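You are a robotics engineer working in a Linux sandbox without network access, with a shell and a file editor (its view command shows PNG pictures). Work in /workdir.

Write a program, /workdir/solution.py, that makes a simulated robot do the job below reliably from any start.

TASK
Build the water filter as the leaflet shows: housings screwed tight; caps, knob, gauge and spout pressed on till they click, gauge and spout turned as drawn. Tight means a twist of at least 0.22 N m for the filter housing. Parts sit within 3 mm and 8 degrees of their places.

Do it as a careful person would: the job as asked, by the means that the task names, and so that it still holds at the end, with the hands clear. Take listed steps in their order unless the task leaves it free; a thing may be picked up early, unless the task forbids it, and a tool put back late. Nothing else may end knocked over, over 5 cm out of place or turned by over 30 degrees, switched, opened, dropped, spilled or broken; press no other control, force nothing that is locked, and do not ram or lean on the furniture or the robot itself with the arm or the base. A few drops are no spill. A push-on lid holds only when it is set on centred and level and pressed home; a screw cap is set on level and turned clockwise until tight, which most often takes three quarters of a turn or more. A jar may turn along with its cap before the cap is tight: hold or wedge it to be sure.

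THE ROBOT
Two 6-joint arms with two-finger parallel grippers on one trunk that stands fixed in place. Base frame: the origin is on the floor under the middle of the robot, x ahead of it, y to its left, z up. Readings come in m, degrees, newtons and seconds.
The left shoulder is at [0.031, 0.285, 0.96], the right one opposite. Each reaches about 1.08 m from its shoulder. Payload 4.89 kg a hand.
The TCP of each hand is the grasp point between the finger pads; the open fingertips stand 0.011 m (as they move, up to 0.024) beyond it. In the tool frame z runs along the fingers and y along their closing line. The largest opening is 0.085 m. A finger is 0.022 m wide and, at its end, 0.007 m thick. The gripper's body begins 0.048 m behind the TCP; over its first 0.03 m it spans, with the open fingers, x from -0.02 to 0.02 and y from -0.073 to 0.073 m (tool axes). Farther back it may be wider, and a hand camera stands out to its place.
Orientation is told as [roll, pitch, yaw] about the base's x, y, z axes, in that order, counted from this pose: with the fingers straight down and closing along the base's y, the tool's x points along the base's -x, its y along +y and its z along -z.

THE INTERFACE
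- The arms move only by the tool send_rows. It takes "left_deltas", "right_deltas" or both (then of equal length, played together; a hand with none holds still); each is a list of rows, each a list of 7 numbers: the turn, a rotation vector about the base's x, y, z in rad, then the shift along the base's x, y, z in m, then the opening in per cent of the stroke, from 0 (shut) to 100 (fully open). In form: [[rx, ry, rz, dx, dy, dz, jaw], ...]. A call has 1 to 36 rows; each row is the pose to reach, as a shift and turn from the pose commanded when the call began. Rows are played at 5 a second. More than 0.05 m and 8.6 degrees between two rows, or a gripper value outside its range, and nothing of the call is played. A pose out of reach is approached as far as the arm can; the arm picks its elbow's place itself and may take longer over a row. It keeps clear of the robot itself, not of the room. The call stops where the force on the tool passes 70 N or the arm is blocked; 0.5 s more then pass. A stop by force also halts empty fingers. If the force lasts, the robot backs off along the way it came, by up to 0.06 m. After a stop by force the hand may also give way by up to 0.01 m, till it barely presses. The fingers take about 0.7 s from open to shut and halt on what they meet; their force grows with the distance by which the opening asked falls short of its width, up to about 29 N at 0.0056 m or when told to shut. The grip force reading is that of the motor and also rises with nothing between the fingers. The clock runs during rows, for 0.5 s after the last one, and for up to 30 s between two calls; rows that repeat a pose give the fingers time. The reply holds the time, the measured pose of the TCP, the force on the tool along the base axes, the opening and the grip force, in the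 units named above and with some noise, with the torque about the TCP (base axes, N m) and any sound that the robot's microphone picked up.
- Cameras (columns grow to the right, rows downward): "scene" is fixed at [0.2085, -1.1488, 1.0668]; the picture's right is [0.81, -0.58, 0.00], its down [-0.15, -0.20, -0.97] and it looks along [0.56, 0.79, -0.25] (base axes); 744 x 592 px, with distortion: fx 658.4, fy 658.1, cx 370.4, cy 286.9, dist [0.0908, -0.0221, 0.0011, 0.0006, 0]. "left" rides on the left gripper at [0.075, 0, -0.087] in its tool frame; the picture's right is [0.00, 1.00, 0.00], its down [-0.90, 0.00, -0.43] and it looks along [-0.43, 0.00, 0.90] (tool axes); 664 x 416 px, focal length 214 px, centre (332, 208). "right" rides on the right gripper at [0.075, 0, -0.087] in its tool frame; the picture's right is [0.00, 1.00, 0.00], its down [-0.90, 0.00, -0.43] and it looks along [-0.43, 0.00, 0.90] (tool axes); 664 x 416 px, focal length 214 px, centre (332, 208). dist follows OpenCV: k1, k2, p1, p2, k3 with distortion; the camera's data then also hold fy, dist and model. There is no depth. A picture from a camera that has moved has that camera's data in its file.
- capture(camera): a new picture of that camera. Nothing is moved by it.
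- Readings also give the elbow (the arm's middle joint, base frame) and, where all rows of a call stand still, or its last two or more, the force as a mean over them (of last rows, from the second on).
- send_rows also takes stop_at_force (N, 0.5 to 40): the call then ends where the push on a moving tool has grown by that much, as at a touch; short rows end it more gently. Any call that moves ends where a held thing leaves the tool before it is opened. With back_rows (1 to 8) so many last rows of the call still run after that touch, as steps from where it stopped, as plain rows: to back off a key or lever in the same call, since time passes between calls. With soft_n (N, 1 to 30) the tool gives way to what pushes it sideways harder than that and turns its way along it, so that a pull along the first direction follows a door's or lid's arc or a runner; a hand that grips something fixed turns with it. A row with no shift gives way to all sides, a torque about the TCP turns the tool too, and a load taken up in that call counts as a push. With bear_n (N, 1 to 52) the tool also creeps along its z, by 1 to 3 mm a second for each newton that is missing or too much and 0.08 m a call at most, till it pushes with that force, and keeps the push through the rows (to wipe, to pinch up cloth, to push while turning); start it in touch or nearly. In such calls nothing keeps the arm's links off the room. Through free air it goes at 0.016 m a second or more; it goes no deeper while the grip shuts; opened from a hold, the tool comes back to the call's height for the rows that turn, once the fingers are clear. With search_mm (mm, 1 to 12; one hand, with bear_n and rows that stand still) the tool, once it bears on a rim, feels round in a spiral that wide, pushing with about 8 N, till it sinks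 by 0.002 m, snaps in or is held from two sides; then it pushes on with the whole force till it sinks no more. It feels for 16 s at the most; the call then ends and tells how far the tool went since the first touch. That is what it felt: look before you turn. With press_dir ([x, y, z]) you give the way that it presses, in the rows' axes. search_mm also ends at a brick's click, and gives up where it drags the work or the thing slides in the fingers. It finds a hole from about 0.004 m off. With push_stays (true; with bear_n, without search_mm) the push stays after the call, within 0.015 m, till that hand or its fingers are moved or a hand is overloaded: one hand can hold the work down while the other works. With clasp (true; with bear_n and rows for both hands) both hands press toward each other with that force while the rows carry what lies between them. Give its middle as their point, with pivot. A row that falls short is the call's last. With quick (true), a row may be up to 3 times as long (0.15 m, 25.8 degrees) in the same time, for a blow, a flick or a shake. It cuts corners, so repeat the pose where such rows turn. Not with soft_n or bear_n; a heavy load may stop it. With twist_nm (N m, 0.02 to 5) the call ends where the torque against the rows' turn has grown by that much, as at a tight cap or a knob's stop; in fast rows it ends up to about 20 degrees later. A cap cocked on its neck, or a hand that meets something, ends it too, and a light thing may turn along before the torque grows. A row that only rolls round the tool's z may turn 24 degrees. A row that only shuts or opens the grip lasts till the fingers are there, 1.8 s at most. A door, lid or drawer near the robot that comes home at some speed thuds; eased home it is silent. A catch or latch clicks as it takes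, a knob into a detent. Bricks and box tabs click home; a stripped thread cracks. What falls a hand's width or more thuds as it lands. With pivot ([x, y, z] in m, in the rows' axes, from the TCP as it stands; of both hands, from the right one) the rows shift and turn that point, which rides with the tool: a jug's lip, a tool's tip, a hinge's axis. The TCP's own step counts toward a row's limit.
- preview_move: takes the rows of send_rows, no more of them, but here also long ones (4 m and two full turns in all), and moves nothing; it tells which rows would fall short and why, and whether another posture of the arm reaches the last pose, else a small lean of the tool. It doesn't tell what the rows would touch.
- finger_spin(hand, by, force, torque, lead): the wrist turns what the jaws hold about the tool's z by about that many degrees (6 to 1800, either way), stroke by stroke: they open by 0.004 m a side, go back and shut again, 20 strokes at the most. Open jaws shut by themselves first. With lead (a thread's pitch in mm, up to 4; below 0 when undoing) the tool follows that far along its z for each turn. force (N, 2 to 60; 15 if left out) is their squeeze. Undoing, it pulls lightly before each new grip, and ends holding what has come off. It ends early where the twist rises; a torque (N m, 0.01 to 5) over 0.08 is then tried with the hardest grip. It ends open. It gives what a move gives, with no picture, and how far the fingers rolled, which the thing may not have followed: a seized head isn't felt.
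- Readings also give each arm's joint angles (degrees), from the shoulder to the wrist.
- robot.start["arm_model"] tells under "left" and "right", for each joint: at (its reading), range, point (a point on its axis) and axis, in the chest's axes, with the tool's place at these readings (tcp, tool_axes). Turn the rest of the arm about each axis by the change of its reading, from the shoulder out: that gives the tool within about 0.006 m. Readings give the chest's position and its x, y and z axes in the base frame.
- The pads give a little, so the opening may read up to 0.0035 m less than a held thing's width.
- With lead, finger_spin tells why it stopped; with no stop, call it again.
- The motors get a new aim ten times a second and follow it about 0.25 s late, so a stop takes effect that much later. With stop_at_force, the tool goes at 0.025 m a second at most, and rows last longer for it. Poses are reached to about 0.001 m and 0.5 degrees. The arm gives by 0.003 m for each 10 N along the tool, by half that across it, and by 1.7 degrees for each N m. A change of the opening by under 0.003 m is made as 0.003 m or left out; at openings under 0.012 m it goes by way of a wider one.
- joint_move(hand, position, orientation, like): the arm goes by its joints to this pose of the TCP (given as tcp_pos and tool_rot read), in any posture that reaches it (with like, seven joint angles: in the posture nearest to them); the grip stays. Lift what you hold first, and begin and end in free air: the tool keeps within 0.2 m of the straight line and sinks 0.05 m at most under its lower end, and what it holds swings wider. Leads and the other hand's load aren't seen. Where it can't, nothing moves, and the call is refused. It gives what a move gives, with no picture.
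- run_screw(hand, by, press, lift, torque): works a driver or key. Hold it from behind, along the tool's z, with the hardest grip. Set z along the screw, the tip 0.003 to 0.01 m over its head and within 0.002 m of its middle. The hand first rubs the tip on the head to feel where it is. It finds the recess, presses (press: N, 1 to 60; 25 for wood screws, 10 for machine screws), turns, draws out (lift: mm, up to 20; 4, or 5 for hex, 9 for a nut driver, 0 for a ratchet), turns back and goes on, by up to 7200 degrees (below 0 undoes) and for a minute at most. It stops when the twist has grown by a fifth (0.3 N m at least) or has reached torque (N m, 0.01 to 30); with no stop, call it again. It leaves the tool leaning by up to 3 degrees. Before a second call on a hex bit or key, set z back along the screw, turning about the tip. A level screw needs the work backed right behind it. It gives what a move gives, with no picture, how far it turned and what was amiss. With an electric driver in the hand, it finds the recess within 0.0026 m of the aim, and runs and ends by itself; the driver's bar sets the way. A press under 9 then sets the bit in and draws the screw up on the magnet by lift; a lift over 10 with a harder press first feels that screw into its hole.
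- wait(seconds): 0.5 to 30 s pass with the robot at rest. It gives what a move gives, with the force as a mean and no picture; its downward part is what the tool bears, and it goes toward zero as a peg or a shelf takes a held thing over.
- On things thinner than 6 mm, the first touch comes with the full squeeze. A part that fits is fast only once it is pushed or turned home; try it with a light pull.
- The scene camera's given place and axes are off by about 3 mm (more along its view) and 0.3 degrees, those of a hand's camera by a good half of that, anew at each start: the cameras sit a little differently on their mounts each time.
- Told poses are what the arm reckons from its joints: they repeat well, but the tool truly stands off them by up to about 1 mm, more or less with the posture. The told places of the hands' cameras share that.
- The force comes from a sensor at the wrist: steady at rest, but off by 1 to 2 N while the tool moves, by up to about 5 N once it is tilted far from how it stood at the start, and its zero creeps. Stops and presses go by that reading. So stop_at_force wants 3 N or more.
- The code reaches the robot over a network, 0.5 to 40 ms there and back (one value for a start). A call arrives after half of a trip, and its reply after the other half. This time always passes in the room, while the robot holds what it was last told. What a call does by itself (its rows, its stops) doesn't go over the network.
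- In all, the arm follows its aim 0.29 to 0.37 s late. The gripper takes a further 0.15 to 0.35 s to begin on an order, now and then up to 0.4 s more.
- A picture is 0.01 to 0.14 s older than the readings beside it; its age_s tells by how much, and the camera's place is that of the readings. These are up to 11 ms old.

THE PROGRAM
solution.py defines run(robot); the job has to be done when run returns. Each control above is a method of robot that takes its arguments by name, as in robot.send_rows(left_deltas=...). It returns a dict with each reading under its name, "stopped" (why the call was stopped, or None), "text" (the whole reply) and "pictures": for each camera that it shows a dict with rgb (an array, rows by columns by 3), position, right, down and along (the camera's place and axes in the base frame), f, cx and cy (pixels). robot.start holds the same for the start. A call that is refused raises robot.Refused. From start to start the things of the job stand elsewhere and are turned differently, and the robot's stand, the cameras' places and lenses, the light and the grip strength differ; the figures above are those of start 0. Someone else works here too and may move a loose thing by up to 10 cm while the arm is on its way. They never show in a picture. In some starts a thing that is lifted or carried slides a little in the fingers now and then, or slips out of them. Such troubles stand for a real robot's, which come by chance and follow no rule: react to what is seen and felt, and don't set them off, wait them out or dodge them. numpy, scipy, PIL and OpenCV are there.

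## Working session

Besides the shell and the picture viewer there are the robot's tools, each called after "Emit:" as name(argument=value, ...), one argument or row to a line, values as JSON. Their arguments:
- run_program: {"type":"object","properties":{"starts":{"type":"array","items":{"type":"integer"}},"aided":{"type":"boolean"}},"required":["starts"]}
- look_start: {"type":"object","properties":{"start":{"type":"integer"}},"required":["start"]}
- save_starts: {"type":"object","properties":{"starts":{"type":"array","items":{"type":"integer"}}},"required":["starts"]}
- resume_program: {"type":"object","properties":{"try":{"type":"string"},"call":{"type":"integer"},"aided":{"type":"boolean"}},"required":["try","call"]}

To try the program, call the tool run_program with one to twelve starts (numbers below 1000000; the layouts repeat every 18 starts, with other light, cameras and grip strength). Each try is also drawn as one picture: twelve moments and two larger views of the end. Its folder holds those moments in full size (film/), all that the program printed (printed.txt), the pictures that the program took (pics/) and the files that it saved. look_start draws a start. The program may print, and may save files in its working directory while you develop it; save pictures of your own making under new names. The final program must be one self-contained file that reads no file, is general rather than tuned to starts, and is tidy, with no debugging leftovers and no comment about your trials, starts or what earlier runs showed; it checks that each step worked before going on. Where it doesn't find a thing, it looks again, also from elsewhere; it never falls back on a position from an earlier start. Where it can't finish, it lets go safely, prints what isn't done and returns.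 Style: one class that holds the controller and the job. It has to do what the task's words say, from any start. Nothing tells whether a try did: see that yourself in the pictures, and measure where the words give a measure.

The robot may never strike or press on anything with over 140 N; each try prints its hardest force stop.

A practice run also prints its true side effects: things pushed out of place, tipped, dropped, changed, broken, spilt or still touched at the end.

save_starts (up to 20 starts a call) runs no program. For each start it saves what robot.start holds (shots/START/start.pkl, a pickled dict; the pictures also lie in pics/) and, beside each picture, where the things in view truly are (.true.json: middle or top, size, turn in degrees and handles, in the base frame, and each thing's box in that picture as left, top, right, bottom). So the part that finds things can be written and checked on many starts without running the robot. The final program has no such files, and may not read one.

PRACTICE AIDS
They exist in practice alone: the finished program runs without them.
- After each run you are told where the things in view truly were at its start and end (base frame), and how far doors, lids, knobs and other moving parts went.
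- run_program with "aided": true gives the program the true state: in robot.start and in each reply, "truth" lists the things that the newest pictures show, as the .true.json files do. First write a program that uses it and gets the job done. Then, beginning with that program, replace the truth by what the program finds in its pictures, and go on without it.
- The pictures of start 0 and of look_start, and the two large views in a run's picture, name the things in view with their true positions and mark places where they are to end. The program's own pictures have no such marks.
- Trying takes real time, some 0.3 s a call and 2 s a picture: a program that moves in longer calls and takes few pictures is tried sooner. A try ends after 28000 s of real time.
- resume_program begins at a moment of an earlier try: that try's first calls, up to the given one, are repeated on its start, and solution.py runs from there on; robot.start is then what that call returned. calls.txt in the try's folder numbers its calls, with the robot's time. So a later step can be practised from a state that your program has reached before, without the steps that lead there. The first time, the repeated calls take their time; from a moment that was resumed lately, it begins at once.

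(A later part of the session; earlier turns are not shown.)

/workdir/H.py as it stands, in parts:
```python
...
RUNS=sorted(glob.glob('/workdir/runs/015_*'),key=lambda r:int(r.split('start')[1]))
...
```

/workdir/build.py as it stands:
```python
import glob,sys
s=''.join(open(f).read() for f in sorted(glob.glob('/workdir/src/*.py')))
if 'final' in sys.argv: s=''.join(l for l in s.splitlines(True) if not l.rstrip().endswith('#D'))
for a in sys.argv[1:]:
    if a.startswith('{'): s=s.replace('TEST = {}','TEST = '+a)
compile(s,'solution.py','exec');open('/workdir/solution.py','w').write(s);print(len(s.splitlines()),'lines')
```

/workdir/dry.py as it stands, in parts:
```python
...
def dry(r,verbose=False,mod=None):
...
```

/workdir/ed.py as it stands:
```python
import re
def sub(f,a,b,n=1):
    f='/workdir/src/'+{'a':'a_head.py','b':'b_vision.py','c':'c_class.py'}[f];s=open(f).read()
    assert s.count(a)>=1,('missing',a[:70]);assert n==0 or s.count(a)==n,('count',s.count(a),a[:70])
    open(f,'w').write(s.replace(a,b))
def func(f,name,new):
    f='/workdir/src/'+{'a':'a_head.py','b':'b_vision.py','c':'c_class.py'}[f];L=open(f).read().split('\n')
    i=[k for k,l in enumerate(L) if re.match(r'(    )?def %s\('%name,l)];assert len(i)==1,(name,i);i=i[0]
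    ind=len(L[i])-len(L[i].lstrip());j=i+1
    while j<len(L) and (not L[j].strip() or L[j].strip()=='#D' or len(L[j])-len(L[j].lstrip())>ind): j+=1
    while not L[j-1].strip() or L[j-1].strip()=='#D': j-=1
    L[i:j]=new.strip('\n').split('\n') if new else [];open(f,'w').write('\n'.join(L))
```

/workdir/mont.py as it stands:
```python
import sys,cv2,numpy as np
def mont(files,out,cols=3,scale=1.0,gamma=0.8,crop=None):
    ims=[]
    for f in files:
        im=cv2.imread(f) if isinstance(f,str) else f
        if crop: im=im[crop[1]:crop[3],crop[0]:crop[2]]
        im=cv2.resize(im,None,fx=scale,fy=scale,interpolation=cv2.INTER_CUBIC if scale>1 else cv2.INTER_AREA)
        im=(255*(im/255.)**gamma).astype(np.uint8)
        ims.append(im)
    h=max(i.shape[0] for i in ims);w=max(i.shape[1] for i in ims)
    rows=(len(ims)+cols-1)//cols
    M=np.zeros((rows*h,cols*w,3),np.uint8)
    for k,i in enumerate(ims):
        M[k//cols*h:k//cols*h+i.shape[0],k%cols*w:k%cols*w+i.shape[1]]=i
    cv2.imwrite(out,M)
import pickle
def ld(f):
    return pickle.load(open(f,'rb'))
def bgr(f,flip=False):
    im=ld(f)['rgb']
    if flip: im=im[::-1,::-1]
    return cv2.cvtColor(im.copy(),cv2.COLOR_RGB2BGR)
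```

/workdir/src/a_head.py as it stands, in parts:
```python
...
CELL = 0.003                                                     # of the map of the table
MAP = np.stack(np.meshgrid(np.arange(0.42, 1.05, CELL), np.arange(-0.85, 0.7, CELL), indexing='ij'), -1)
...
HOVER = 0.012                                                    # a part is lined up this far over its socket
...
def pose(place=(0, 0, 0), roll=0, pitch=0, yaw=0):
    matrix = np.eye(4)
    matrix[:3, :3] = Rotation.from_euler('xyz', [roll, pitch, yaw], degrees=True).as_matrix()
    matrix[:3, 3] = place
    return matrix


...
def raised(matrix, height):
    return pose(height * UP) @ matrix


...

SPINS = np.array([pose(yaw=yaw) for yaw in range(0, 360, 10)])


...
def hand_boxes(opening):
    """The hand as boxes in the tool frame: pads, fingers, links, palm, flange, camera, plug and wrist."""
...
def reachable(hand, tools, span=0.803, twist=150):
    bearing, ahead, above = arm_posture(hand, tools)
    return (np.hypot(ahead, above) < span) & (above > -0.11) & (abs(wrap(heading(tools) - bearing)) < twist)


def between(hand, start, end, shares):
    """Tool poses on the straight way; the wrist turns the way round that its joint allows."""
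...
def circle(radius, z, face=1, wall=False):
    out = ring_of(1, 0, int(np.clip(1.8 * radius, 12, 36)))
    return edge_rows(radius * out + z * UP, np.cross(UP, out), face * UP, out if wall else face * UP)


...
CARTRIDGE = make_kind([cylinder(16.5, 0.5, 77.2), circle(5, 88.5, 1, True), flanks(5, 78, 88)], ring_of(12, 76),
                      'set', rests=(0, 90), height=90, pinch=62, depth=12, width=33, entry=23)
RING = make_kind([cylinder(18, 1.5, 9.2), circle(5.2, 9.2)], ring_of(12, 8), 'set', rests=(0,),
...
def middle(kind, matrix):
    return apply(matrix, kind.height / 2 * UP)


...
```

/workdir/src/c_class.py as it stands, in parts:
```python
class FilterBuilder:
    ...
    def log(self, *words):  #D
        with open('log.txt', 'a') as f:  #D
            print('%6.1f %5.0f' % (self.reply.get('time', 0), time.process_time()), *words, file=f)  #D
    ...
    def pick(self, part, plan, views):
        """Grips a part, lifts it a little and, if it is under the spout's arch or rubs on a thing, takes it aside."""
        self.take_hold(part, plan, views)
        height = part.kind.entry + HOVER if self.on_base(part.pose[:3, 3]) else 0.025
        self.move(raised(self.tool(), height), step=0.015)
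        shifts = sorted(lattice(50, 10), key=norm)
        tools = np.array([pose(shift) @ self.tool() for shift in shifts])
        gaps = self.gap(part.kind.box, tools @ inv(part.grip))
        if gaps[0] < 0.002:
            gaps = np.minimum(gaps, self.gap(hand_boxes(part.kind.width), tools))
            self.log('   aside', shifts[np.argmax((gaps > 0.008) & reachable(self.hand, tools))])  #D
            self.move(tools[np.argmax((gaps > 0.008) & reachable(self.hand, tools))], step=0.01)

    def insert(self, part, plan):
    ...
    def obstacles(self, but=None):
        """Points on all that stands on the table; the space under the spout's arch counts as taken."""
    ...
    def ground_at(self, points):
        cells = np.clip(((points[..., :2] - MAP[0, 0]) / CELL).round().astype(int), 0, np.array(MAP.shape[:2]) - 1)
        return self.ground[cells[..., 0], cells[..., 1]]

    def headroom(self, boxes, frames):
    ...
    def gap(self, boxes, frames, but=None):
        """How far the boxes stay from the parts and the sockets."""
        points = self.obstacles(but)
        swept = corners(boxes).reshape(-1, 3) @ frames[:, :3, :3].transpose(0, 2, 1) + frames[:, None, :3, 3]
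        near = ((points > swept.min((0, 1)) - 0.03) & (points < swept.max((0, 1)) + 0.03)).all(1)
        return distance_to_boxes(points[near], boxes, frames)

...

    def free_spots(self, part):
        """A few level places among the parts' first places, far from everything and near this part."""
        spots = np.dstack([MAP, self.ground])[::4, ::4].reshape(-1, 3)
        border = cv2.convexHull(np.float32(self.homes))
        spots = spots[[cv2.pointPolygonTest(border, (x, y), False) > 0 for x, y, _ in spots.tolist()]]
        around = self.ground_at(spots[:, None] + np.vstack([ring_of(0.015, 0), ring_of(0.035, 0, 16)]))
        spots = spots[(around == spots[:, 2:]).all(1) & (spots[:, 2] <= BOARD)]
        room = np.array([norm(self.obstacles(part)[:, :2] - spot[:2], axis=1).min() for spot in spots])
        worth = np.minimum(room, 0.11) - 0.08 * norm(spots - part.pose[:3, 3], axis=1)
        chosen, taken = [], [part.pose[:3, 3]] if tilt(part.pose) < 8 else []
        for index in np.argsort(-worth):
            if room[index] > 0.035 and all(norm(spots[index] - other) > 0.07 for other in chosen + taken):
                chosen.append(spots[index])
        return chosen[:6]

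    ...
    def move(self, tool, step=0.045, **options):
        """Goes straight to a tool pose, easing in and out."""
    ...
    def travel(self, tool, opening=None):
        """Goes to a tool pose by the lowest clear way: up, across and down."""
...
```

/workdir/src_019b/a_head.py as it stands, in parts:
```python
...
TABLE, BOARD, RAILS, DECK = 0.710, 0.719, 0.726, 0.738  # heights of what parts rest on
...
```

```bash
cd /workdir && sed -n 791,1120p src/c_class.py
```

```text
                part.pose = None
        order = ['red', 'yellow', 'teal', 'blue', 'black', 'white', 'grey', 'busy']
        for part in sorted(loose, key=lambda part: (order.index(part.colour), -part.kind.width)):
            alike = [other for other in loose if other.pose is None and other.kind is part.kind
                     and other.colour == part.colour and (other.left_at is None or other is part)]
            if any(other is part for other in alike):
                found = self.search_for(part, views, len(alike))
                nearest_first = sorted(found[:len(alike)], key=lambda place: apart(place, self.base)[0])
                for other, place in zip(alike, nearest_first):
                    other.pose, other.leads = place, found[len(alike):]
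                    other.home = place if other.home is None else other.home
                    self.note('found ' + other.name, other, 0, place)  #D

    def things_like(self, part):
        """The middles and radii of the known things that could be taken for this part."""
        plain = part.colour in ('white', 'black', 'grey', 'busy')
        things = [(middle(other.kind, other.pose), other.kind.width / 2 + other.kind.offset)
                  for other in self.parts if other.pose is not None and (plain or other.colour == part.colour)]
        return things + [((self.base @ other.seat)[:3, 3], 0.008)
                         for other in self.parts if other.socket is not None and plain]

    def places_for(self, part):
        """The cells of the map, at each level that is near them, on which a missing part may rest."""
        kind = part.kind
        free = MAP[..., 0] < self.back
        if not self.homes:
            free = apply(inv(self.base), np.dstack([MAP, self.ground]))[..., 1] < 0.15
        if part.left_at is not None:
            free &= norm(MAP - part.left_at[:2], axis=2) < part.radius + kind.height / 2
        for at, size in self.things_like(part):
            free &= norm(MAP - at[:2], axis=2) > size
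        cells = []
        for level in (TABLE, BOARD, DECK, *([RAILS] if kind is SEAL else [])):
            away = cv2.distanceTransform(np.uint8(self.ground != (BOARD if level == RAILS else level)), cv2.DIST_L2, 3)
            flat = MAP[free & (away <= (kind.width / 2 + kind.offset) / CELL + 1)]
            cells.append(np.c_[flat, np.full(len(flat), level)])
        return np.vstack(cells)

    def search_for(self, part, views, count):
        """Likely poses of a missing part, the best first; the search ends where so many good ones are found."""
        kind, cells, moved = part.kind, self.places_for(part), part.left_at is not None
        found = []
        for rest in (*kind.rests, *product(range(15, kind.most_tilt, 20), [0])):
            for score, place in search(views, kind, part.colour, cells, count + 5, *rest):
                centre = middle(kind, place)
                score -= 0.15 * sum(norm(centre - spot) < 0.015 for spot in part.doubts)
                score -= (0.03 if moved else 0.13) * (rest != kind.rests[0]) + 0.05 * (rest not in kind.rests)
                score -= 0.1 * lacks_bowl(views, kind, place)
                found.append((score - 0.2 * norm((centre - part.left_at)[:2]) if moved else score, place))
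            chosen, taken = [], self.things_like(part)
            for score, place in sorted(found, key=lambda entry: -entry[0]):
                centre, radius = middle(kind, place), kind.width / 2 + kind.offset
                if score > kind.least - 0.2 and all(norm((centre - at)[:2]) > max(radius, size) for at, size in taken):
                    chosen.append((score, place))
                    taken.append((centre, radius))
            if sum(score > kind.least for score, _ in chosen) >= count and (rest == kind.rests[-1] or not moved):
                break
        self.log('   search', part.name, [(round(float(s), 2), round(tilt(p)), (1000 * middle(kind, p)).round().tolist()) for s, p in chosen[:count + 2]])  #D
        return [place for _, place in chosen[:count + 2]]

    def inspect(self, part):
        """Views of a loose part from close by; where it is not seen, it is searched for ever farther round."""
        for yaw in (0, 0, 50, -50, 90, -90, 25):
            while part.pose is not None:
                views = self.examine(part)
                if views:
                    return views
                part.doubts.append(middle(part.kind, part.pose))
                if part.left_at is None:
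                    self.leave(part, part.pose)
                part.pose = part.leads.pop(0) if part.leads else None
            self.search_again(part, yaw)
        raise LookupError(f'the {part.name} was not found')

    def search_again(self, part, yaw):
        """Searches for a part round where it was left and, from the second time on, on the whole table."""
        views = []
        if part.left_at is not None:
            if abs(part.left_at[1] - self.base[1, 3]) > 0.19:
                self.use('left' if part.left_at[1] > self.base[1, 3] else 'right')
            views = [self.look_from([*part.left_at[:2], 0.88], turn) for turn in (-90, 0, 90)]
        if part.radius > 0.2:
            self.find_parts(views + self.look_round(yaw))
        else:
            part.pose, *part.leads = self.search_for(part, views, 1) or [None]
        part.radius *= 2.5

    def examine(self, part):
        """The views that show how a part lies, if they do: one if it stands untouched, or else three."""
        views = [self.look_at(part, 0)]
        if part.left_at is None and self.sight(part, views, margin=0.05) and tilt(part.pose) < 8:
            return views
        views += [self.look_at(part, yaw) for yaw in (-95, 95)]
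        guess = part.pose
        part.pose = identify(views, part.kind, guess, self.ground_at(middle(part.kind, guess) + ring_of(0.02, 0)).min())
        self.log('   identified', [(round(float(s), 2), round(tilt(p))) for s, p in sorted(FITS, key=lambda e: -e[0])[:8]])  #D
        if self.sight(part, views):
            self.check_neighbours(part, views)
            return views
        part.pose = guess
        return None

    def check_neighbours(self, part, views):
        """Brings the poses of the loose parts round a part up to date, since they may have been pushed too."""
        for other in self.neighbours(part, 0.12):
            kind, before = other.kind, other.pose
            score, other.pose = settle(views, kind, before)
            if score < kind.least - 0.1:
                self.leave(other, before)
                other.pose = None
                found = [settle(views, kind, place) for place in self.search_for(other, views, 1)[:1]]
                self.log('   neighbour', other.name, '%.2f' % score, [(round(s, 2), middle(kind, p).round(3)) for s, p in found], middle(kind, before).round(3))  #D
                other.pose = best_of([(kind.least, before), *found])[1]

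    def sight(self, part, views, margin=-0.05):
        """Whether the views show a loose part near its pose; if so, the pose is brought up to date."""
        kind = part.kind
        if kind is CAP or (kind is GAUGE or kind is KNOB or kind is TRAY) and abs(tilt(part.pose) - 90) > 80:
            score, found = right_way_up(views, kind, part.pose)
            self.log('      ways', WAYS)  #D
        else:
            score, found = settle(views, kind, part.pose)
        self.note('sight%d' % len(views), part, score, found, views[-1])  #D
        least = kind.least + margin
        if kind is HOUSING and tilt(found) > 8:
            least = 0.28
        elif tilt(found) > 20 and all(abs(tilt(found) - lean) > 8 for lean, _ in kind.rests):
            least = 0.52  # false matches mostly lie aslant
        coloured = share(views, part.colour, apply(found, kind.spots))[0] >= 0.4
        if score < least or not coloured or lacks_bowl(views, kind, found):
            return False
        part.pose = read_dial(views, found) if kind is GAUGE and tilt(found) < 70 else found
        return True

    def sight_base(self, views, reach=15):
        """Brings the pose of the base up to date; it is looked for within reach (mm) of where it was."""
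        if self.held:
            views = [hidden(view, [apply(self.tool() @ inv(self.held.grip), self.held.kind.hull)]) for view in views]
        shape = self.base_shape()
        shown = np.any([in_sight(view, placed(shape, self.base)) for view in views], axis=0)
        shape = shape[shown] if shown.sum() > 20 else shape
        spread, reaches = [2, 2, 0, 0, 0, 0.5], (4, 3, 2, 1.5)
        score, base = align(views, shape, self.base, self.base, spread, reaches)
        self.log('      base edges', shown.sum(), '%.2f' % score)  #D
        if score < 0.3:
            starts = [self.base @ pose(yaw=yaw) for yaw in np.arange(-reach // 5, reach // 5 + 1)]
            start = scan([blurred(view) for view in views], shape[::3], starts, lattice(reach, 3))
            other, moved = align(views, shape, start, start, spread, reaches)
            self.log('      base scanned', '%.2f' % other, (1000 * (moved - self.base)[:2, 3]).round(1))  #D
            if other > max(score + 0.05, 0.27):
                score, base = other, moved
        self.note('base %s' % (1000 * (base - self.base)[:2, 3]).round(1), None, score, base)  #D
        if score < 0.2:
            raise RuntimeError('the base is not where it was')
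        self.shift_base(base)

    def check_base(self):
        """Looks the base over from two sides, since it may have been pushed."""
        place = apply(self.base, [-0.05 - 0.08 * SIDES[self.hand], -0.035, 0.16])
        self.sight_base([self.look_from(place, yaw - 25 * SIDES[self.hand]) for yaw in (-40, 40)], reach=105)

    def sight_held(self, view):
        """Measures how the part lies between the fingers, where it may have slid down, swung or rolled."""
        part, tool = self.held, self.tool()
        kind, guess = part.kind, tool @ inv(part.grip)
        if kind is SPOUT and part.grip[1, 0] > 0.7:  # the arch hides all else, and shows nothing but the roll
            rolls = [guess @ pose(yaw=yaw) for yaw in np.arange(-24, 24.1, 0.5)]
            found = scan([view], CREST, rolls, lattice(0, 1, range(-8, 3, 2)))
            self.note('held', part, match([view], placed(CREST, found))[0], found, view)  #D
            found[:3, 3] = guess[:3, 3]
            part.grip = inv(found) @ tool
            return
        pinch = tool @ pose([0, 0, fingertip(kind.width) - kind.depth])
        spread = [1.5, 0.4, 1.5, 0.5, 2, 3 if kind.period and kind is not TRAY else 0]
        score, found = align([view], kind.shape, guess, pinch, spread)
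        slides = np.array([aside * tool[:3, 0] - down * UP for aside in (-1, 0, 1) for down in range(-12, 21)]) / 1000
        for swings, margin in (([0], 0.1), (range(-30, 31, 3), 0.22)):
            starts = [nudged(guess, [0, 0, 0, 0, swing, 0], pinch) for swing in swings]
            other, slid = align([view], kind.shape, scan([view], kind.shape, starts, slides, 3), pinch, spread)
            self.log('      other %.2f against %.2f' % (other, score), (1000 * (inv(tool) @ (slid - guess))[:3, 3]).round(1))  #D
            if other > score + margin:
                self.log('   slid: %.2f against %.2f' % (other, score))  #D
                score, found = other, slid
        if kind is GAUGE and tilt(found) < 20:
            found = read_dial([view], found)
        self.note('held', part, score, found, view, [placed(kind.shape, found), placed(self.base_shape(), self.base)])  #D
        self.log('      in hand', (1000 * (inv(tool) @ (found - guess))[:3, 3]).round(1), '%.1f deg' % apart(found, guess)[1])  #D
        if score > 0.25:
            part.grip = inv(found) @ tool

    def line_up(self, part, goal, entry, on_base):
        """Carries the held part over a goal (a function that gives it) and corrects its place by sight."""
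        height = entry + HOVER
        self.travel(raised(goal() @ part.grip, height))
        slid = True
        for _ in range(3):
            view, before = self.look(), part.grip
            if slid:
                self.sight_held(view)
                slid = (np.array(apart(inv(before), inv(part.grip))) > [0.003, 4]).any()
            if on_base:
                self.sight_base([view])
            tool = goal() @ part.grip
            distance, angle = apart(raised(tool, height), self.tool())
            if angle > 3 and self.costs(self.hand, part, tool[None], part.kind.to_free)[0] == np.inf:
                raise RuntimeError('it has slid too far in the fingers')
            self.move(raised(tool, height), step=0.01)
            if distance < 0.002 and angle < 2:
                break
        self.tare()
        return goal()

    # Moving

    def reading(self, name):
        return np.array(self.reply[f'{self.hand}_{name}'])

    def tare(self):
        self.idle_force, self.idle_torque = self.reading('force'), self.reading('wrist_torque')

    def tool(self):
        return tool_pose(self.reading('tcp_pos'), *self.reading('tool_rot'))

    def play(self, tools, **options):
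        """Plays tool poses as one call and tells why it was stopped, if it was."""
        now = self.tool()
        rows = [[*Rotation.from_matrix(tool[:3, :3] @ now[:3, :3].T).as_rotvec().tolist(),
                 *(tool - now)[:3, 3].tolist(), 100 * self.opening / STROKE] for tool in tools]
        self.reply = self.robot.send_rows(**{f'{self.hand}_deltas': rows}, **options)
        stopped, part = self.reply['stopped'], self.held
        if part and part.kind.finish == 'press' and any(word in str(self.reply.get('heard')) for word in CLICKS):
            if apart(self.tool() @ inv(part.grip), self.base @ part.seat)[0] < 0.012:
                part.pose, part.state = self.base @ part.seat, 'placed'
        if self.reply.get('heard') or stopped: self.log('   *', self.reply.get('heard'), str(stopped)[:70])  #D
        if part and ('left the tool' in str(stopped) or self.reading('gripper_width') < 0.6 * part.kind.width):
            self.lose(part)
            raise RuntimeError('it slipped out of the fingers')
        return stopped

    def move(self, tool, step=0.045, **options):
        """Goes straight to a tool pose, easing in and out."""
        now = self.tool()
        (halfway,), angle = between(self.hand, now, tool, [0.5])
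        if angle > 165:
            self.move(halfway)
            return self.move(tool)
        count = int(np.clip(1.5 * max(apart(now, tool)[0] / step, angle / 8) + 1, 1, 35))
        times = np.minimum(np.arange(1, count + 2) / count, 1)
        stopped = self.play(between(self.hand, now, tool, times ** 2 * (3 - 2 * times))[0], **options)
        distance, angle = apart(self.tool(), tool)
        if not options and (stopped or distance > 0.008 or angle > 3):
            self.log('   off by', distance, angle, self.reply['text'][:300])  #D
            raise RuntimeError('the arm was held up on its way')

    def travel(self, tool, opening=None):
        """Goes to a tool pose by the lowest clear way: up, across and down."""
        now, part = self.tool(), self.held
        opening = self.opening if opening is None else opening
        boxes = hand_boxes(part.kind.width) if part else np.vstack([hand_boxes(self.opening), hand_boxes(opening)[:6]])
        shares = np.linspace(0, 1, int(apart(now, tool)[0] / 0.012 + apart(now, tool)[1] / 8) + 2)
        ends = None
        for height in min(now[2, 3], tool[2, 3]) + np.arange(0, 0.3, 0.012):
            for span in (0.812, 0.78, 0.74):
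                start, end = (self.within_reach(raised(matrix, height - matrix[2, 3]), span) if height > matrix[2, 3]
                              else matrix for matrix in (now, tool))
                way = between(self.hand, start, end, shares)[0]
                if reachable(self.hand, way, span=0.815, twist=165).all():
                    break
            else:
                continue
            ends = start, end
            bodies = [(boxes, way), (part.kind.box, way @ inv(part.grip))] if part else [(boxes, way)]
            if all(min(self.headroom(*body).min(), self.gap(*body).min()) > 0.0115 for body in bodies):
                break
        if not ends:
            self.log('SETB way', start.round(2), end.round(2), np.round(arm_posture(self.hand, way[::4]), 2))  #D
            raise RuntimeError('there is no way for the arm')
        start, end = ends
        if start[2, 3] > now[2, 3]:
            self.move(start, step=0.03)
        self.opening = opening
        if part and TEST: self.inject(part, self.tool(), end)  #D
        self.move(end)
        if end[2, 3] > tool[2, 3]:
            self.move(tool, step=0.025)

    def bear(self, force, **options):
        self.play([self.tool()] * 8, bear_n=force, press_dir=[0, 0, -1], **options)

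    def squeeze(self, part):
        self.opening = 0.0
        self.play([self.tool()] * 2)
        self.log('   width', self.reading('gripper_width'), self.reading('force'))  #D
        widths = [part.kind.width, part.kind.height] if part.kind is CAP else part.kind.width
        if (abs(self.reading('gripper_width') - widths) > 0.003).all():
            self.opening = part.kind.to_grip
            self.play([self.tool()] * 2)
            raise RuntimeError('the fingers did not close on it')
        self.held = part

    def ease(self, sideways=False):
        """Moves the hand till it hardly presses down, or also sideways, any more."""
        for _ in range(3):
            push = (self.reading('force') - self.idle_force) * [sideways, sideways, 1]
            push[2] = max(push[2] - 0.5, 0)
            if norm(push) > 2:
                self.play([pose(push / STIFFNESS) @ self.tool()] * 2)

    def release(self):
        if self.held:
            self.ease()
            self.opening, self.held = self.held.kind.to_free, None
            self.play([self.tool()] * 2)

    def withdraw(self, part):
        self.move(raised(self.tool(), max(self.lift_over(part, self.tool()), 0.01)), step=0.02)

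    def park(self):
        self.travel(tool_pose([0.45, 0.48 * SIDES[self.hand], 1.0]), STROKE)

    def use(self, hand):
        if hand != self.hand:
            self.park()
            self.hand = hand


def run(robot):
    FilterBuilder(robot).build()
```

```bash
cd /workdir && ls; cat dry.py; ls runs 2>/dev/null | tail -40; cat t30.py
```

```text
H.py
R.pkl
ba.pkl
ba.py
build.py
bun.py
devbase.py
devcal.py
dry.py
dry2.py
e1.py
e10.py
e11.py
e12.py
e2.py
e3.py
e4.py
e5.py
e6.py
e7.py
e8.py
e9.py
ed.py
endv.py
final_028.py
geo.py
grid.pkl
hcases.pkl
lib0.py
m.png
mont.py
mounts.pkl
o1.txt
o2.txt
p.py
p1.py
p2.py
parts.py
parts2.py
pics
pv.py
rp.py
runs
sh2.sh
shots
show.sh
solution.py
src
src_018
src_019
src_019b
src_021
src_023
src_024
src_028
st2024.txt
start0
t1.py
t10.py
t11.py
t12.py
t13.py
t14.py
t15.py
t16.py
t17.py
t18.py
t19.py
t2.py
t20.py
t21.py
t22.py
t23.py
t24.py
t25.py
t26.py
t27.py
t3.py
t30.py
t31.py
t32.py
t33.py
t34.py
t35.py
t36.py
t37.py
t38.py
t39.py
t4.py
t40.py
t41.py
t42.py
t43.py
t44.py
t5.py
t6.py
t7.py
t8.py
t9.py
tmpd
unused.py
v
vis.py
from H import *
class Fake:
    class Refused(Exception): pass
    def __init__(s):
        s.T={'left':tool_pose([.53,.18,1.02]),'right':tool_pose([.5,-.25,1.06])};s.w={'left':.085,'right':.085};s.t=0;s.n=0;s.turn=0;s.tq=0;s.start=s.rep()
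    def rep(s,stopped=None,heard=None):
        d=dict(time=s.t,stopped=stopped,heard=heard,text='')
        for h,T in s.T.items():
            d.update({h+'_tcp_pos':T[:3,3].copy(),h+'_tool_rot':Rotation.from_matrix(T[:3,:3]*[-1,1,-1]).as_euler('xyz',degrees=True),h+'_force':[0,0,0],h+'_wrist_torque':[0,0,s.tq],h+'_gripper_width':s.w[h]})
        return d
    def send_rows(s,**k):
        h='left' if 'left_deltas' in k else 'right';R=np.array(k[h+'_deltas']);assert 1<=len(R)<=36;T0=s.T[h];prev=T0;st=None
        for r in R:
            T=T0.copy();T[:3,:3]=Rotation.from_rotvec(r[:3]).as_matrix()@T0[:3,:3];T[:3,3]+=r[3:6];d,a=apart(T,prev);assert d<.0499 and a<8.59,(d,a);prev=T;s.t+=.2
            assert reachable(h,T,.817,170),('unreach',h,T[:3,3])
            if 'twist_nm' in k:
                s.turn+=5
                if s.turn>1085: st='twist';s.turn=-1;break
        if s.turn==-1 and len(R)==1: s.tq+=.1
        if R[0,6]>0 and s.tq>0: s.tq=0;s.turn=0
        if 'stop_at_force' in k and R[0,6]==0: prev=raised(prev,.01 if k['stop_at_force']==3.5 and s.part.kind is not GRID else .004)
        s.T[h]=prev;s.t+=.5;s.n+=1;s.w[h]=R[-1,6]/100*.085 or s.part.kind.width
        return s.rep(st,'snap' if k.get('bear_n',0)>15 else None)
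def dry(r,verbose=False,mod=None):
    F=Fake();B=FilterBuilder(F);L=[];B.log=lambda *a:L.append(' '.join(map(str,a)))
    B.base,B.tops,P=ld(r+'/found.pkl');B.shift_base(B.base)
    P=list(P)
    for a in (0,6,9): P[a:a+3]=sorted(P[a:a+3],key=lambda T:apart(T,B.base)[0])
    for p,T in zip(B.parts,P): p.pose=p.home=T
    B.homes=[T[:2,3] for T in P]+[B.base[:2,3]];B.back=max(x for x,_ in B.homes)+.065
    import H;H.match=getattr(H,'match0',H.match);B.find_rails([V(r,'sr%d'%k,'r') for k in range(5)])
    if mod: mod(B)
    v=V(r,'cr0');B.look=lambda:v;B.truth=None;os.chdir('/workdir/tmpd')
    import H
    H.fit0=getattr(H,'fit0',H.fit);H.match0=getattr(H,'match0',H.match)
    H.fit=lambda model,spread,reaches:(model(np.zeros(len(spread))),np.zeros(len(spread)))[1]
    H.match=lambda views,shape,shifts=None:np.full(1 if shifts is None else len(shifts),.7)
    H.share=lambda views,c,s,shifts=None:np.ones(1)
    H.settle=lambda views,kind,guess:(.7,guess);H.read_dial=lambda v,g:g;H.right_way_up=lambda v,k,f:(.7,f)
    H.scan=lambda views,shape,starts,shifts,cost=0:starts[len(starts)//2]
    def ident(views,kind,c,l): return F.part.pose
    H.identify=ident;H.low_side=lambda v,s:None
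    H.print=lambda *a:None;B.park();out=[];t0=time.time()
    for p in B.parts:
        F.part=p;L.clear()
        try: B.install(p)
        except RuntimeError as e: out.append('FAIL %s %s %s'%(p.name,e,L[-3:]));p.pose=B.base@p.seat;p.state='done';B.held=None;continue
        pl=[l for l in L if 'plan' in l or 'SETB' in l or 'rearr' in l];ns=sum('stroke' in l for l in L)
        if verbose: print(p.name,*pl,ns or '',sep=' |')
        last=pl[-1].split()
        out.append('%s%s'%(last[1][0].upper(),last[5])+('*%d'%len(pl) if len(pl)>1 else '')+('/%d'%ns if ns else '')+('!%s(%s,%s)'%(last[3],last[-2],last[-1]) if float(last[3])>3.5 else ''))
    print(r[-7:],'%.0fs %d calls cpu %.0f:'%(F.t,F.n,time.time()-t0),' '.join(out),flush=True)
if __name__=='__main__':
    for r in RUNS[int(sys.argv[1])::int(sys.argv[2])]: dry(r,len(sys.argv)>3)
026_start1010
026_start1016
026_start2
026_start20
026_start23
026_start38
026_start41
026_start5
027_start1016
027_start2
027_start20
027_start23
027_start38
027_start41
028_start2016
028_start2018
028_start2021
028_start2022
028_start2023
028_start2024
028_start2025
028_start2027
028_start2029
028_start2030
028_start2031
028_start2033
029_start2024
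030_start2024
031_start10
031_start13
031_start14
031_start15
031_start17
031_start3
031_start4
031_start5
031_start6
031_start7
031_start8
031_start9
import glob,re,collections,sys
car=collections.Counter();sl=collections.Counter()
for f in sorted(glob.glob('/workdir/runs/%s*/log.txt'%(sys.argv[1] if len(sys.argv)>1 else ''))):
    cur='x';L=open(f).read().split('\n');out=[]
    for i,l in enumerate(L):
        if '== ' in l: cur=l.split('== ')[1].strip() or 'x'
        key=(cur.strip(' 123').split() or ['x'])[-1]
        if ' plan ' in l: car[key]+=1
        if 'left the tool' in l and not any('INJECT' in x for x in L[i:i+2]):
            m=re.search(r'row \d+',l);out.append('DROP %s t=%s %s'%(cur,l.split()[0],m and m.group(0)));sl[key]+=1
        m=re.search(r'in hand \[(.*)\] ([\d.]+) deg',l)
        if m:
            v=list(map(float,m.group(1).split()))
            if max(map(abs,v))>2.5: out.append('slide %s t=%s %s %s'%(cur,l.split()[0],v,m.group(2)))
    if out: print(f.split('/')[-2],' | '.join(out)[:330])
print(car,sl)
```

```bash
cd /workdir && cp -r src src_031 && cat > e13.py <<'EOF'
from ed import *
sub('a', '''SPINS = np.array([pose(yaw=yaw) for yaw in range(0, 360, 10)])
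''', '''def cells_at(points):
    """The rows and the columns of the map under the points."""
    cells = np.clip(((points[..., :2] - MAP[0, 0]) / CELL).round().astype(int), 0, np.array(MAP.shape[:2]) - 1)
    return cells[..., 0], cells[..., 1]


SPINS = np.array([pose(yaw=yaw) for yaw in range(0, 360, 10)])
''')
sub('a', """'set', rests=(0, 90), height=90, pinch=62, depth=12, width=33, entry=23)""",
         """'set', rests=(0, 90), least=0.43, height=90, pinch=62, depth=12, width=33, entry=23)""")
sub('c', '''        cells = np.clip(((points[..., :2] - MAP[0, 0]) / CELL).round().astype(int), 0, np.array(MAP.shape[:2]) - 1)
        return self.ground[cells[..., 0], cells[..., 1]]
''', '''        return self.ground[cells_at(points)]
''')
sub('c', '''    def free_spots(self, part):
        """A few level places among the parts' first places, far from everything and near this part."""
        spots = np.dstack([MAP, self.ground])[::4, ::4].reshape(-1, 3)
        border = cv2.convexHull(np.float32(self.homes))
        spots = spots[[cv2.pointPolygonTest(border, (x, y), False) > 0 for x, y, _ in spots.tolist()]]
''', '''    def work_area(self, step):
        """Places on the ground, so many cells apart, among the first places of the parts and the base."""
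        spots = np.dstack([MAP, self.ground])[::step, ::step].reshape(-1, 3)
        border = cv2.convexHull(np.float32(self.homes))
        return spots[[cv2.pointPolygonTest(border, (x, y), False) > 0 for x, y, _ in spots.tolist()]]

    def detour(self, tool):
        """Up to two tool poses by way of which the held part passes round tall things instead of over them."""
        kind, now = self.held.kind, self.tool()
        points, tops = self.obstacles(), self.ground.copy()
        np.maximum.at(tops, cells_at(points), points[:, 2])
        size = 2 * round((kind.width / 2 + kind.offset + 0.025) / CELL) + 1
        tops = cv2.dilate(tops, cv2.getStructuringElement(cv2.MORPH_ELLIPSE, (size, size)))
        ends = [middle(kind, matrix @ inv(self.held.grip)) for matrix in (now, tool)]
        spots = np.vstack([ends, self.work_area(8)])[:, :2]
        heights = tops[cells_at(np.linspace(spots[:, None], spots[None], 30))].max(0) - TABLE + 0.01
        lengths = norm(spots[:, None] - spots, axis=2)
        costs = lengths * heights + 0.0025 * (lengths > 0)
        first, second = np.unravel_index((costs[0, :, None] + costs + costs[1]).argmin(), costs.shape)
        route = np.array(list(dict.fromkeys([0, first, second, 1])))
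        way = np.cumsum(lengths[route[:-1], route[1:]])
        tools = []
        for spot, turned in zip(spots[route[1:-1]], between(self.hand, now, tool, way / (way[-1] + 1e-9))[0]):
            tools.append(pose([*spot, ends[0][2]] - middle(kind, turned @ inv(self.held.grip))) @ turned)
        return [tool for tool in tools if reachable(self.hand, tool)]

    def free_spots(self, part):
        """A few level places in the work area, far from everything and near this part."""
        spots = self.work_area(4)
''')
sub('c', '''        height = entry + HOVER
        self.travel(raised(goal() @ part.grip, height))
''', '''        height = entry + HOVER
        for tool in self.detour(raised(goal() @ part.grip, height)):
            self.log('   via', tool[:3, 3].round(3))  #D
            self.travel(tool, stay_up=True)
        self.travel(raised(goal() @ part.grip, height))
''')
sub('c', '''    def travel(self, tool, opening=None):
        """Goes to a tool pose by the lowest clear way: up, across and down."""''', '''    def travel(self, tool, opening=None, stay_up=False):
        """Goes to a tool pose by the lowest clear way: up, across and, unless it is to stay up, down."""''')
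sub('c', '''        if end[2, 3] > tool[2, 3]:
            self.move(tool, step=0.025)''', '''        if part: self.log('   leg', (start @ inv(part.grip))[:3, 3].round(3), (end @ inv(part.grip))[:3, 3].round(3))  #D
        if end[2, 3] > tool[2, 3] and not stay_up:
            self.move(tool, step=0.025)''')
sub('c', '''            gaps = np.minimum(gaps, self.gap(hand_boxes(part.kind.width), tools))
            self.log('   aside', shifts[np.argmax((gaps > 0.008) & reachable(self.hand, tools))])  #D
            self.move(tools[np.argmax((gaps > 0.008) & reachable(self.hand, tools))], step=0.01)
''', '''            gaps = np.minimum(gaps, self.gap(hand_boxes(part.kind.width), tools)) * reachable(self.hand, tools)
            self.log('   aside', shifts[np.minimum(gaps, 0.012).argmax()], gaps.max())  #D
            self.move(tools[np.minimum(gaps, 0.012).argmax()], step=0.01)
''')
EOF
python3 e13.py && python3 build.py && cat H.py | head -40 && grep -n "aside" runs/031_start3/log.txt
```

```text
1841 lines
import glob,pickle,sys,os
os.environ.setdefault('OMP_NUM_THREADS','1')
for f in sorted(glob.glob('/workdir/src/*.py')): exec(compile(open(f).read(),f,'exec'))
from mont import mont,ld
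np.set_printoptions(precision=2,suppress=True,linewidth=170)
RUNS=sorted(glob.glob('/workdir/runs/015_*'),key=lambda r:int(r.split('start')[1]))
M=ld('/workdir/mounts.pkl')
CAM=np.eye(4);CAM[:3,:3]=np.array([[0,1,0],[-.90096,0,-.43389],[-.43389,0,.90096]]).T;CAM[:3,3]=[.075,0,-.087]
def toolof(p):
    C=np.eye(4);C[:3,:3]=np.array([p['right'],p['down'],p['along']]).T;C[:3,3]=p['position'];return C@inv(CAM)
def V(r,n,h=None):
    p=ld(f'{r}/{n}.pkl');v=make_view(p,toolof(p),.085)
    return remounted(v,M[r[9:]][h]) if h else v
def tr(r,name): return [t for t in ld(r+'/truth.pkl') if name in t['name']]
def draw(v,shapes,scale=4,pad=10):
    im=cv2.resize(cv2.cvtColor((255*(v.rgb/255.)**.6).astype(np.uint8),cv2.COLOR_RGB2BGR),None,fx=scale,fy=scale,interpolation=cv2.INTER_CUBIC);A=[]
    for S in shapes:
        q,t,s=outline(v,S);A.append(q)
        for a in q[s]: cv2.circle(im,tuple(np.clip(np.round((a+.5)*scale-.5),-9999,9999).astype(int).tolist()),1,(0,255,0),-1)
    if pad is None: return im
    Q=np.vstack(A);lo=np.clip(Q.min(0)-pad,0,None).astype(int)*scale;hi=(Q.max(0)+pad).astype(int)*scale
    return im[lo[1]:hi[1],lo[0]:hi[0]]
import json
def mounts_of(r):
    L=[np.array(l.split('[')[1].split(']')[0].split(),float)[6:] for l in open(r+'/log.txt') if 'calibrate' in l]
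    return {'right':L[0],'left':L[1]}
def PV(r,t,w=.085):
    """view of run r taken at about time t"""
    ts=[float(l.split()[1]) for l in open(r+'/calls.txt') if 'capture' in l];k=int(np.argmin(abs(np.array(ts)-t)))
    f=sorted((x for x in glob.glob(r+'/pics/*.png') if '/000_' not in x),key=lambda x:int(x.split('/')[-1].split('_')[0]))[k];p=json.load(open(f[:-3]+'json'));p['rgb']=cv2.imread(f)[...,::-1].copy()
    h='left' if 'left' in f.split('/')[-1] else 'right';T=toolof(p);v=remounted(make_view(p,T,w),mounts_of(r)[h]);v.tool=T;v.hand=h;return v
def crop(v,shapes,c,half=32,scale=6,gamma=.6):
    im=cv2.resize(cv2.cvtColor((255*(v.rgb/255.)**gamma).astype(np.uint8),cv2.COLOR_RGB2BGR),None,fx=scale,fy=scale,interpolation=cv2.INTER_CUBIC)
    for S in shapes:
        q,t,s=outline(v,S)
        for a in q[s]: cv2.circle(im,tuple(np.clip(np.round((a+.5)*scale-.5),-9999,9999).astype(int).tolist()),1,(0,255,0),-1)
    x,y=(np.clip(project(v,np.array(c)),half,[664-half,416-half])*scale).astype(int);return im[y-half*scale:y+half*scale,x-half*scale:x+half*scale]
def KV(r,t):
    """state and view of run r (name like 019_start0) at time t"""
    r='/workdir/runs/'+r;fs=glob.glob(r+'/k_*.pkl');f=min(fs,key=lambda f:abs(float(f.split('k_')[-1][:-4])-t))
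57: 183.4    44    aside [ 0.   -0.02  0.  ]
97: 345.1    63    aside [0. 0. 0.]
```

```bash
cd /workdir && grep -n "def detour" -A22 src/c_class.py && grep -n "stay_up\|least=0.43\|def cells_at" src/*.py && nproc
```

```text
645:    def detour(self, tool):
646-        """Up to two tool poses by way of which the held part passes round tall things instead of over them."""
647-        kind, now = self.held.kind, self.tool()
648-        points, tops = self.obstacles(), self.ground.copy()
649-        np.maximum.at(tops, cells_at(points), points[:, 2])
650-        size = 2 * round((kind.width / 2 + kind.offset + 0.025) / CELL) + 1
651-        tops = cv2.dilate(tops, cv2.getStructuringElement(cv2.MORPH_ELLIPSE, (size, size)))
652-        ends = [middle(kind, matrix @ inv(self.held.grip)) for matrix in (now, tool)]
653-        spots = np.vstack([ends, self.work_area(8)])[:, :2]
654-        heights = tops[cells_at(np.linspace(spots[:, None], spots[None], 30))].max(0) - TABLE + 0.01
655-        lengths = norm(spots[:, None] - spots, axis=2)
656-        costs = lengths * heights + 0.0025 * (lengths > 0)
657-        first, second = np.unravel_index((costs[0, :, None] + costs + costs[1]).argmin(), costs.shape)
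658-        route = np.array(list(dict.fromkeys([0, first, second, 1])))
659-        way = np.cumsum(lengths[route[:-1], route[1:]])
660-        tools = []
661-        for spot, turned in zip(spots[route[1:-1]], between(self.hand, now, tool, way / (way[-1] + 1e-9))[0]):
662-            tools.append(pose([*spot, ends[0][2]] - middle(kind, turned @ inv(self.held.grip))) @ turned)
663-        return [tool for tool in tools if reachable(self.hand, tool)]
664-
665-    def free_spots(self, part):
666-        """A few level places in the work area, far from everything and near this part."""
667-        spots = self.work_area(4)
src/a_head.py:91:def cells_at(points):
src/a_head.py:261:                      'set', rests=(0, 90), least=0.43, height=90, pinch=62, depth=12, width=33, entry=23)
src/c_class.py:1009:            self.travel(tool, stay_up=True)
src/c_class.py:1071:    def travel(self, tool, opening=None, stay_up=False):
src/c_class.py:1101:        if end[2, 3] > tool[2, 3] and not stay_up:
2
```

```bash
cd /workdir && cat > t45.py <<'EOF'
from dry import *
import re
def one(r):
    legs=[]
    def mod(B):
        old=B.travel
        def tv(tool,opening=None,stay_up=False):
            p=B.held
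            if not p: return old(tool,opening,stay_up)
            om=B.move
            def mv(t,*a,**k):
                s=B.tool();om(t,*a,**k);legs.append((p.name,(s@inv(p.grip))[:3,3],(B.tool()@inv(p.grip))[:3,3]))
            B.move=mv
            try: old(tool,opening,stay_up)
            finally: del B.move
        B.travel=tv;one.B=B
    dry(r,False,mod);B=one.B
    ims=[]
    for grp in (('seal','cartridge','ring'),('housing',),('cap','gauge','knob','tray','grid','spout')):
        im=cv2.cvtColor(np.uint8(150+(B.ground-TABLE)*3500),cv2.COLOR_GRAY2BGR);im=cv2.resize(im,None,fx=1.5,fy=1.5)
        px=lambda p:tuple(((p[:2]-MAP[0,0])/CELL*1.5)[::-1].astype(int).tolist())
        for p in B.parts:
            cv2.circle(im,px(p.home[:3,3]),int(p.kind.width/2/CELL*1.5),(0,0,0),1);cv2.circle(im,px((B.base@p.seat)[:3,3]),int(p.kind.width/2/CELL*1.5),(90,90,90),1)
        for n,a,b in legs:
            if any(g in n for g in grp):
                h=np.clip((max(a[2],b[2])-.74)/.12,0,1);cv2.line(im,px(a),px(b),(int(255*(1-h)),0,int(255*h)),1,cv2.LINE_AA)
        ims.append(im[50:260,40:700][::-1,::-1])
    high=sum(norm((a-b)[:2])*(max(a[2],b[2])>.81) for n,a,b in legs)
    print('   high path %.2f of %.2f'%(high,sum(norm((a-b)[:2]) for n,a,b in legs)))
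    return np.vstack(ims)
ims=[one(RUNS[int(k)]) for k in sys.argv[1:]]
cv2.imwrite('/workdir/m.png',np.hstack(ims))
EOF
time python3 t45.py 0 5 2>&1 | tail
```

```text
_start1 890s 429 calls cpu 17: R0!5.0(4,5) R0!5.0(4,5) R0!5.0(4,5) L0 L0 L0 L0 L0 L0 L0/7 L0/7 L5/7 R5 R5 R5 R15!4.5(16,4) R5 R20!6.1(9,4) R0 R0
   high path 1.02 of 7.09
_start6 897s 433 calls cpu 17: R0!5.4(4,5) R0!5.0(4,5) R0!5.0(4,5) L0 L0 L5 L0 L0 L5 L0/7 L5/7 L10/8 R5 R5 R5 R15!4.5(16,4) R5 R20!5.9(10,4) R0 R0
   high path 0.64 of 7.44
real	0m36.003s
user	0m34.990s
sys	0m1.138s
```

View /workdir/m.png

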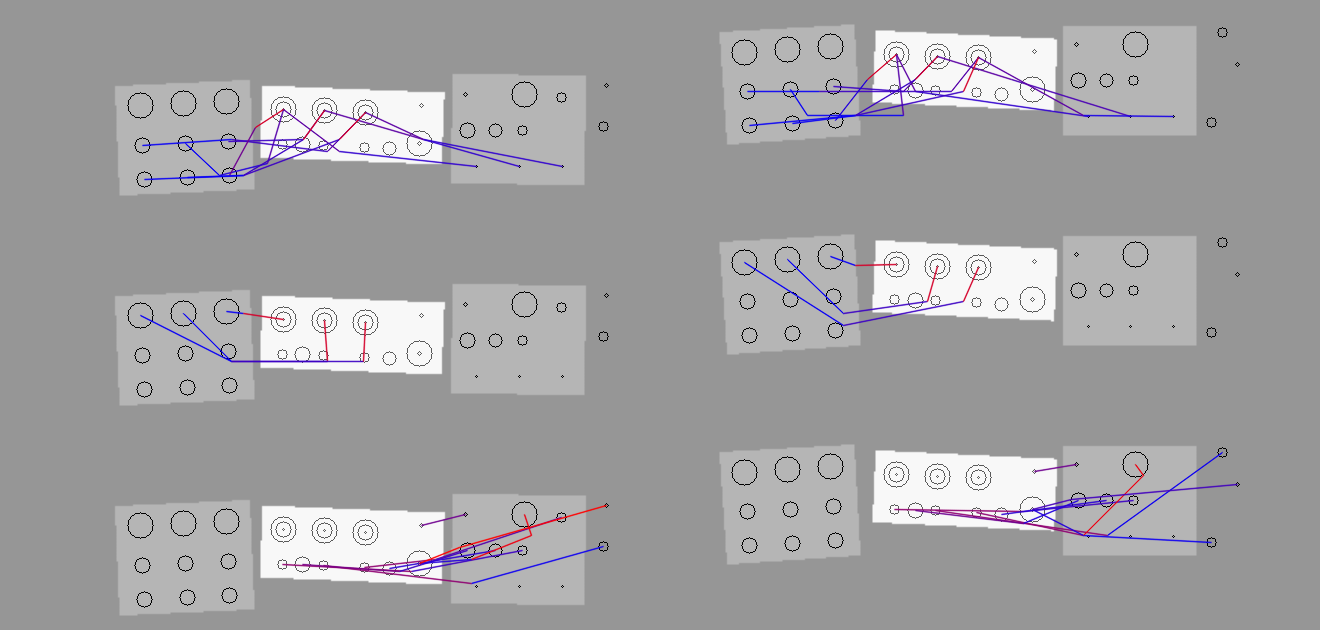

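```bash
cd /workdir && cat > e14.py <<'EOF'
from ed import *
sub('c', '''        size = 2 * round((kind.width / 2 + kind.offset + 0.025) / CELL) + 1
        tops = cv2.dilate(tops, cv2.getStructuringElement(cv2.MORPH_ELLIPSE, (size, size)))
''', '''        under_palm = widened(tops, 0.09) - kind.pinch - 0.04
        tops = np.maximum(widened(tops, kind.width / 2 + kind.offset + 0.025), under_palm)
''')
sub('a', '''SPINS = np.array([pose(yaw=yaw) for yaw in range(0, 360, 10)])
''', '''def widened(heights, reach):
    """For each cell of the map, the greatest height within reach."""
    size = 2 * round(reach / CELL) + 1
    return cv2.dilate(np.float32(heights), cv2.getStructuringElement(cv2.MORPH_ELLIPSE, (size, size)))


SPINS = np.array([pose(yaw=yaw) for yaw in range(0, 360, 10)])
''')
EOF
python3 e14.py && time python3 t45.py 0 5 2>&1 | tail
```

```text
_start1 901s 443 calls cpu 17: R0!5.0(4,5) R0!5.0(4,5) R0!5.0(4,5) L0 L0 L0 L0 L0 L0 L0/7 L0/7 L5/7 R5 R5 R5 R15!4.5(16,4) R5 R20!6.1(9,4) R0 R0
   high path 0.70 of 7.32
_start6 907s 444 calls cpu 17: R0!5.4(4,5) R0!5.0(4,5) R0!5.0(4,5) L0 L0 L5 L0 L0 L5 L0/7 L5/7 L10/8 R5 R5 R5 R15!4.5(16,4) R5 R20!5.9(10,4) R0 R0
   high path 0.77 of 7.72
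real	0m35.929s
user	0m35.002s
sys	0m1.128s
```

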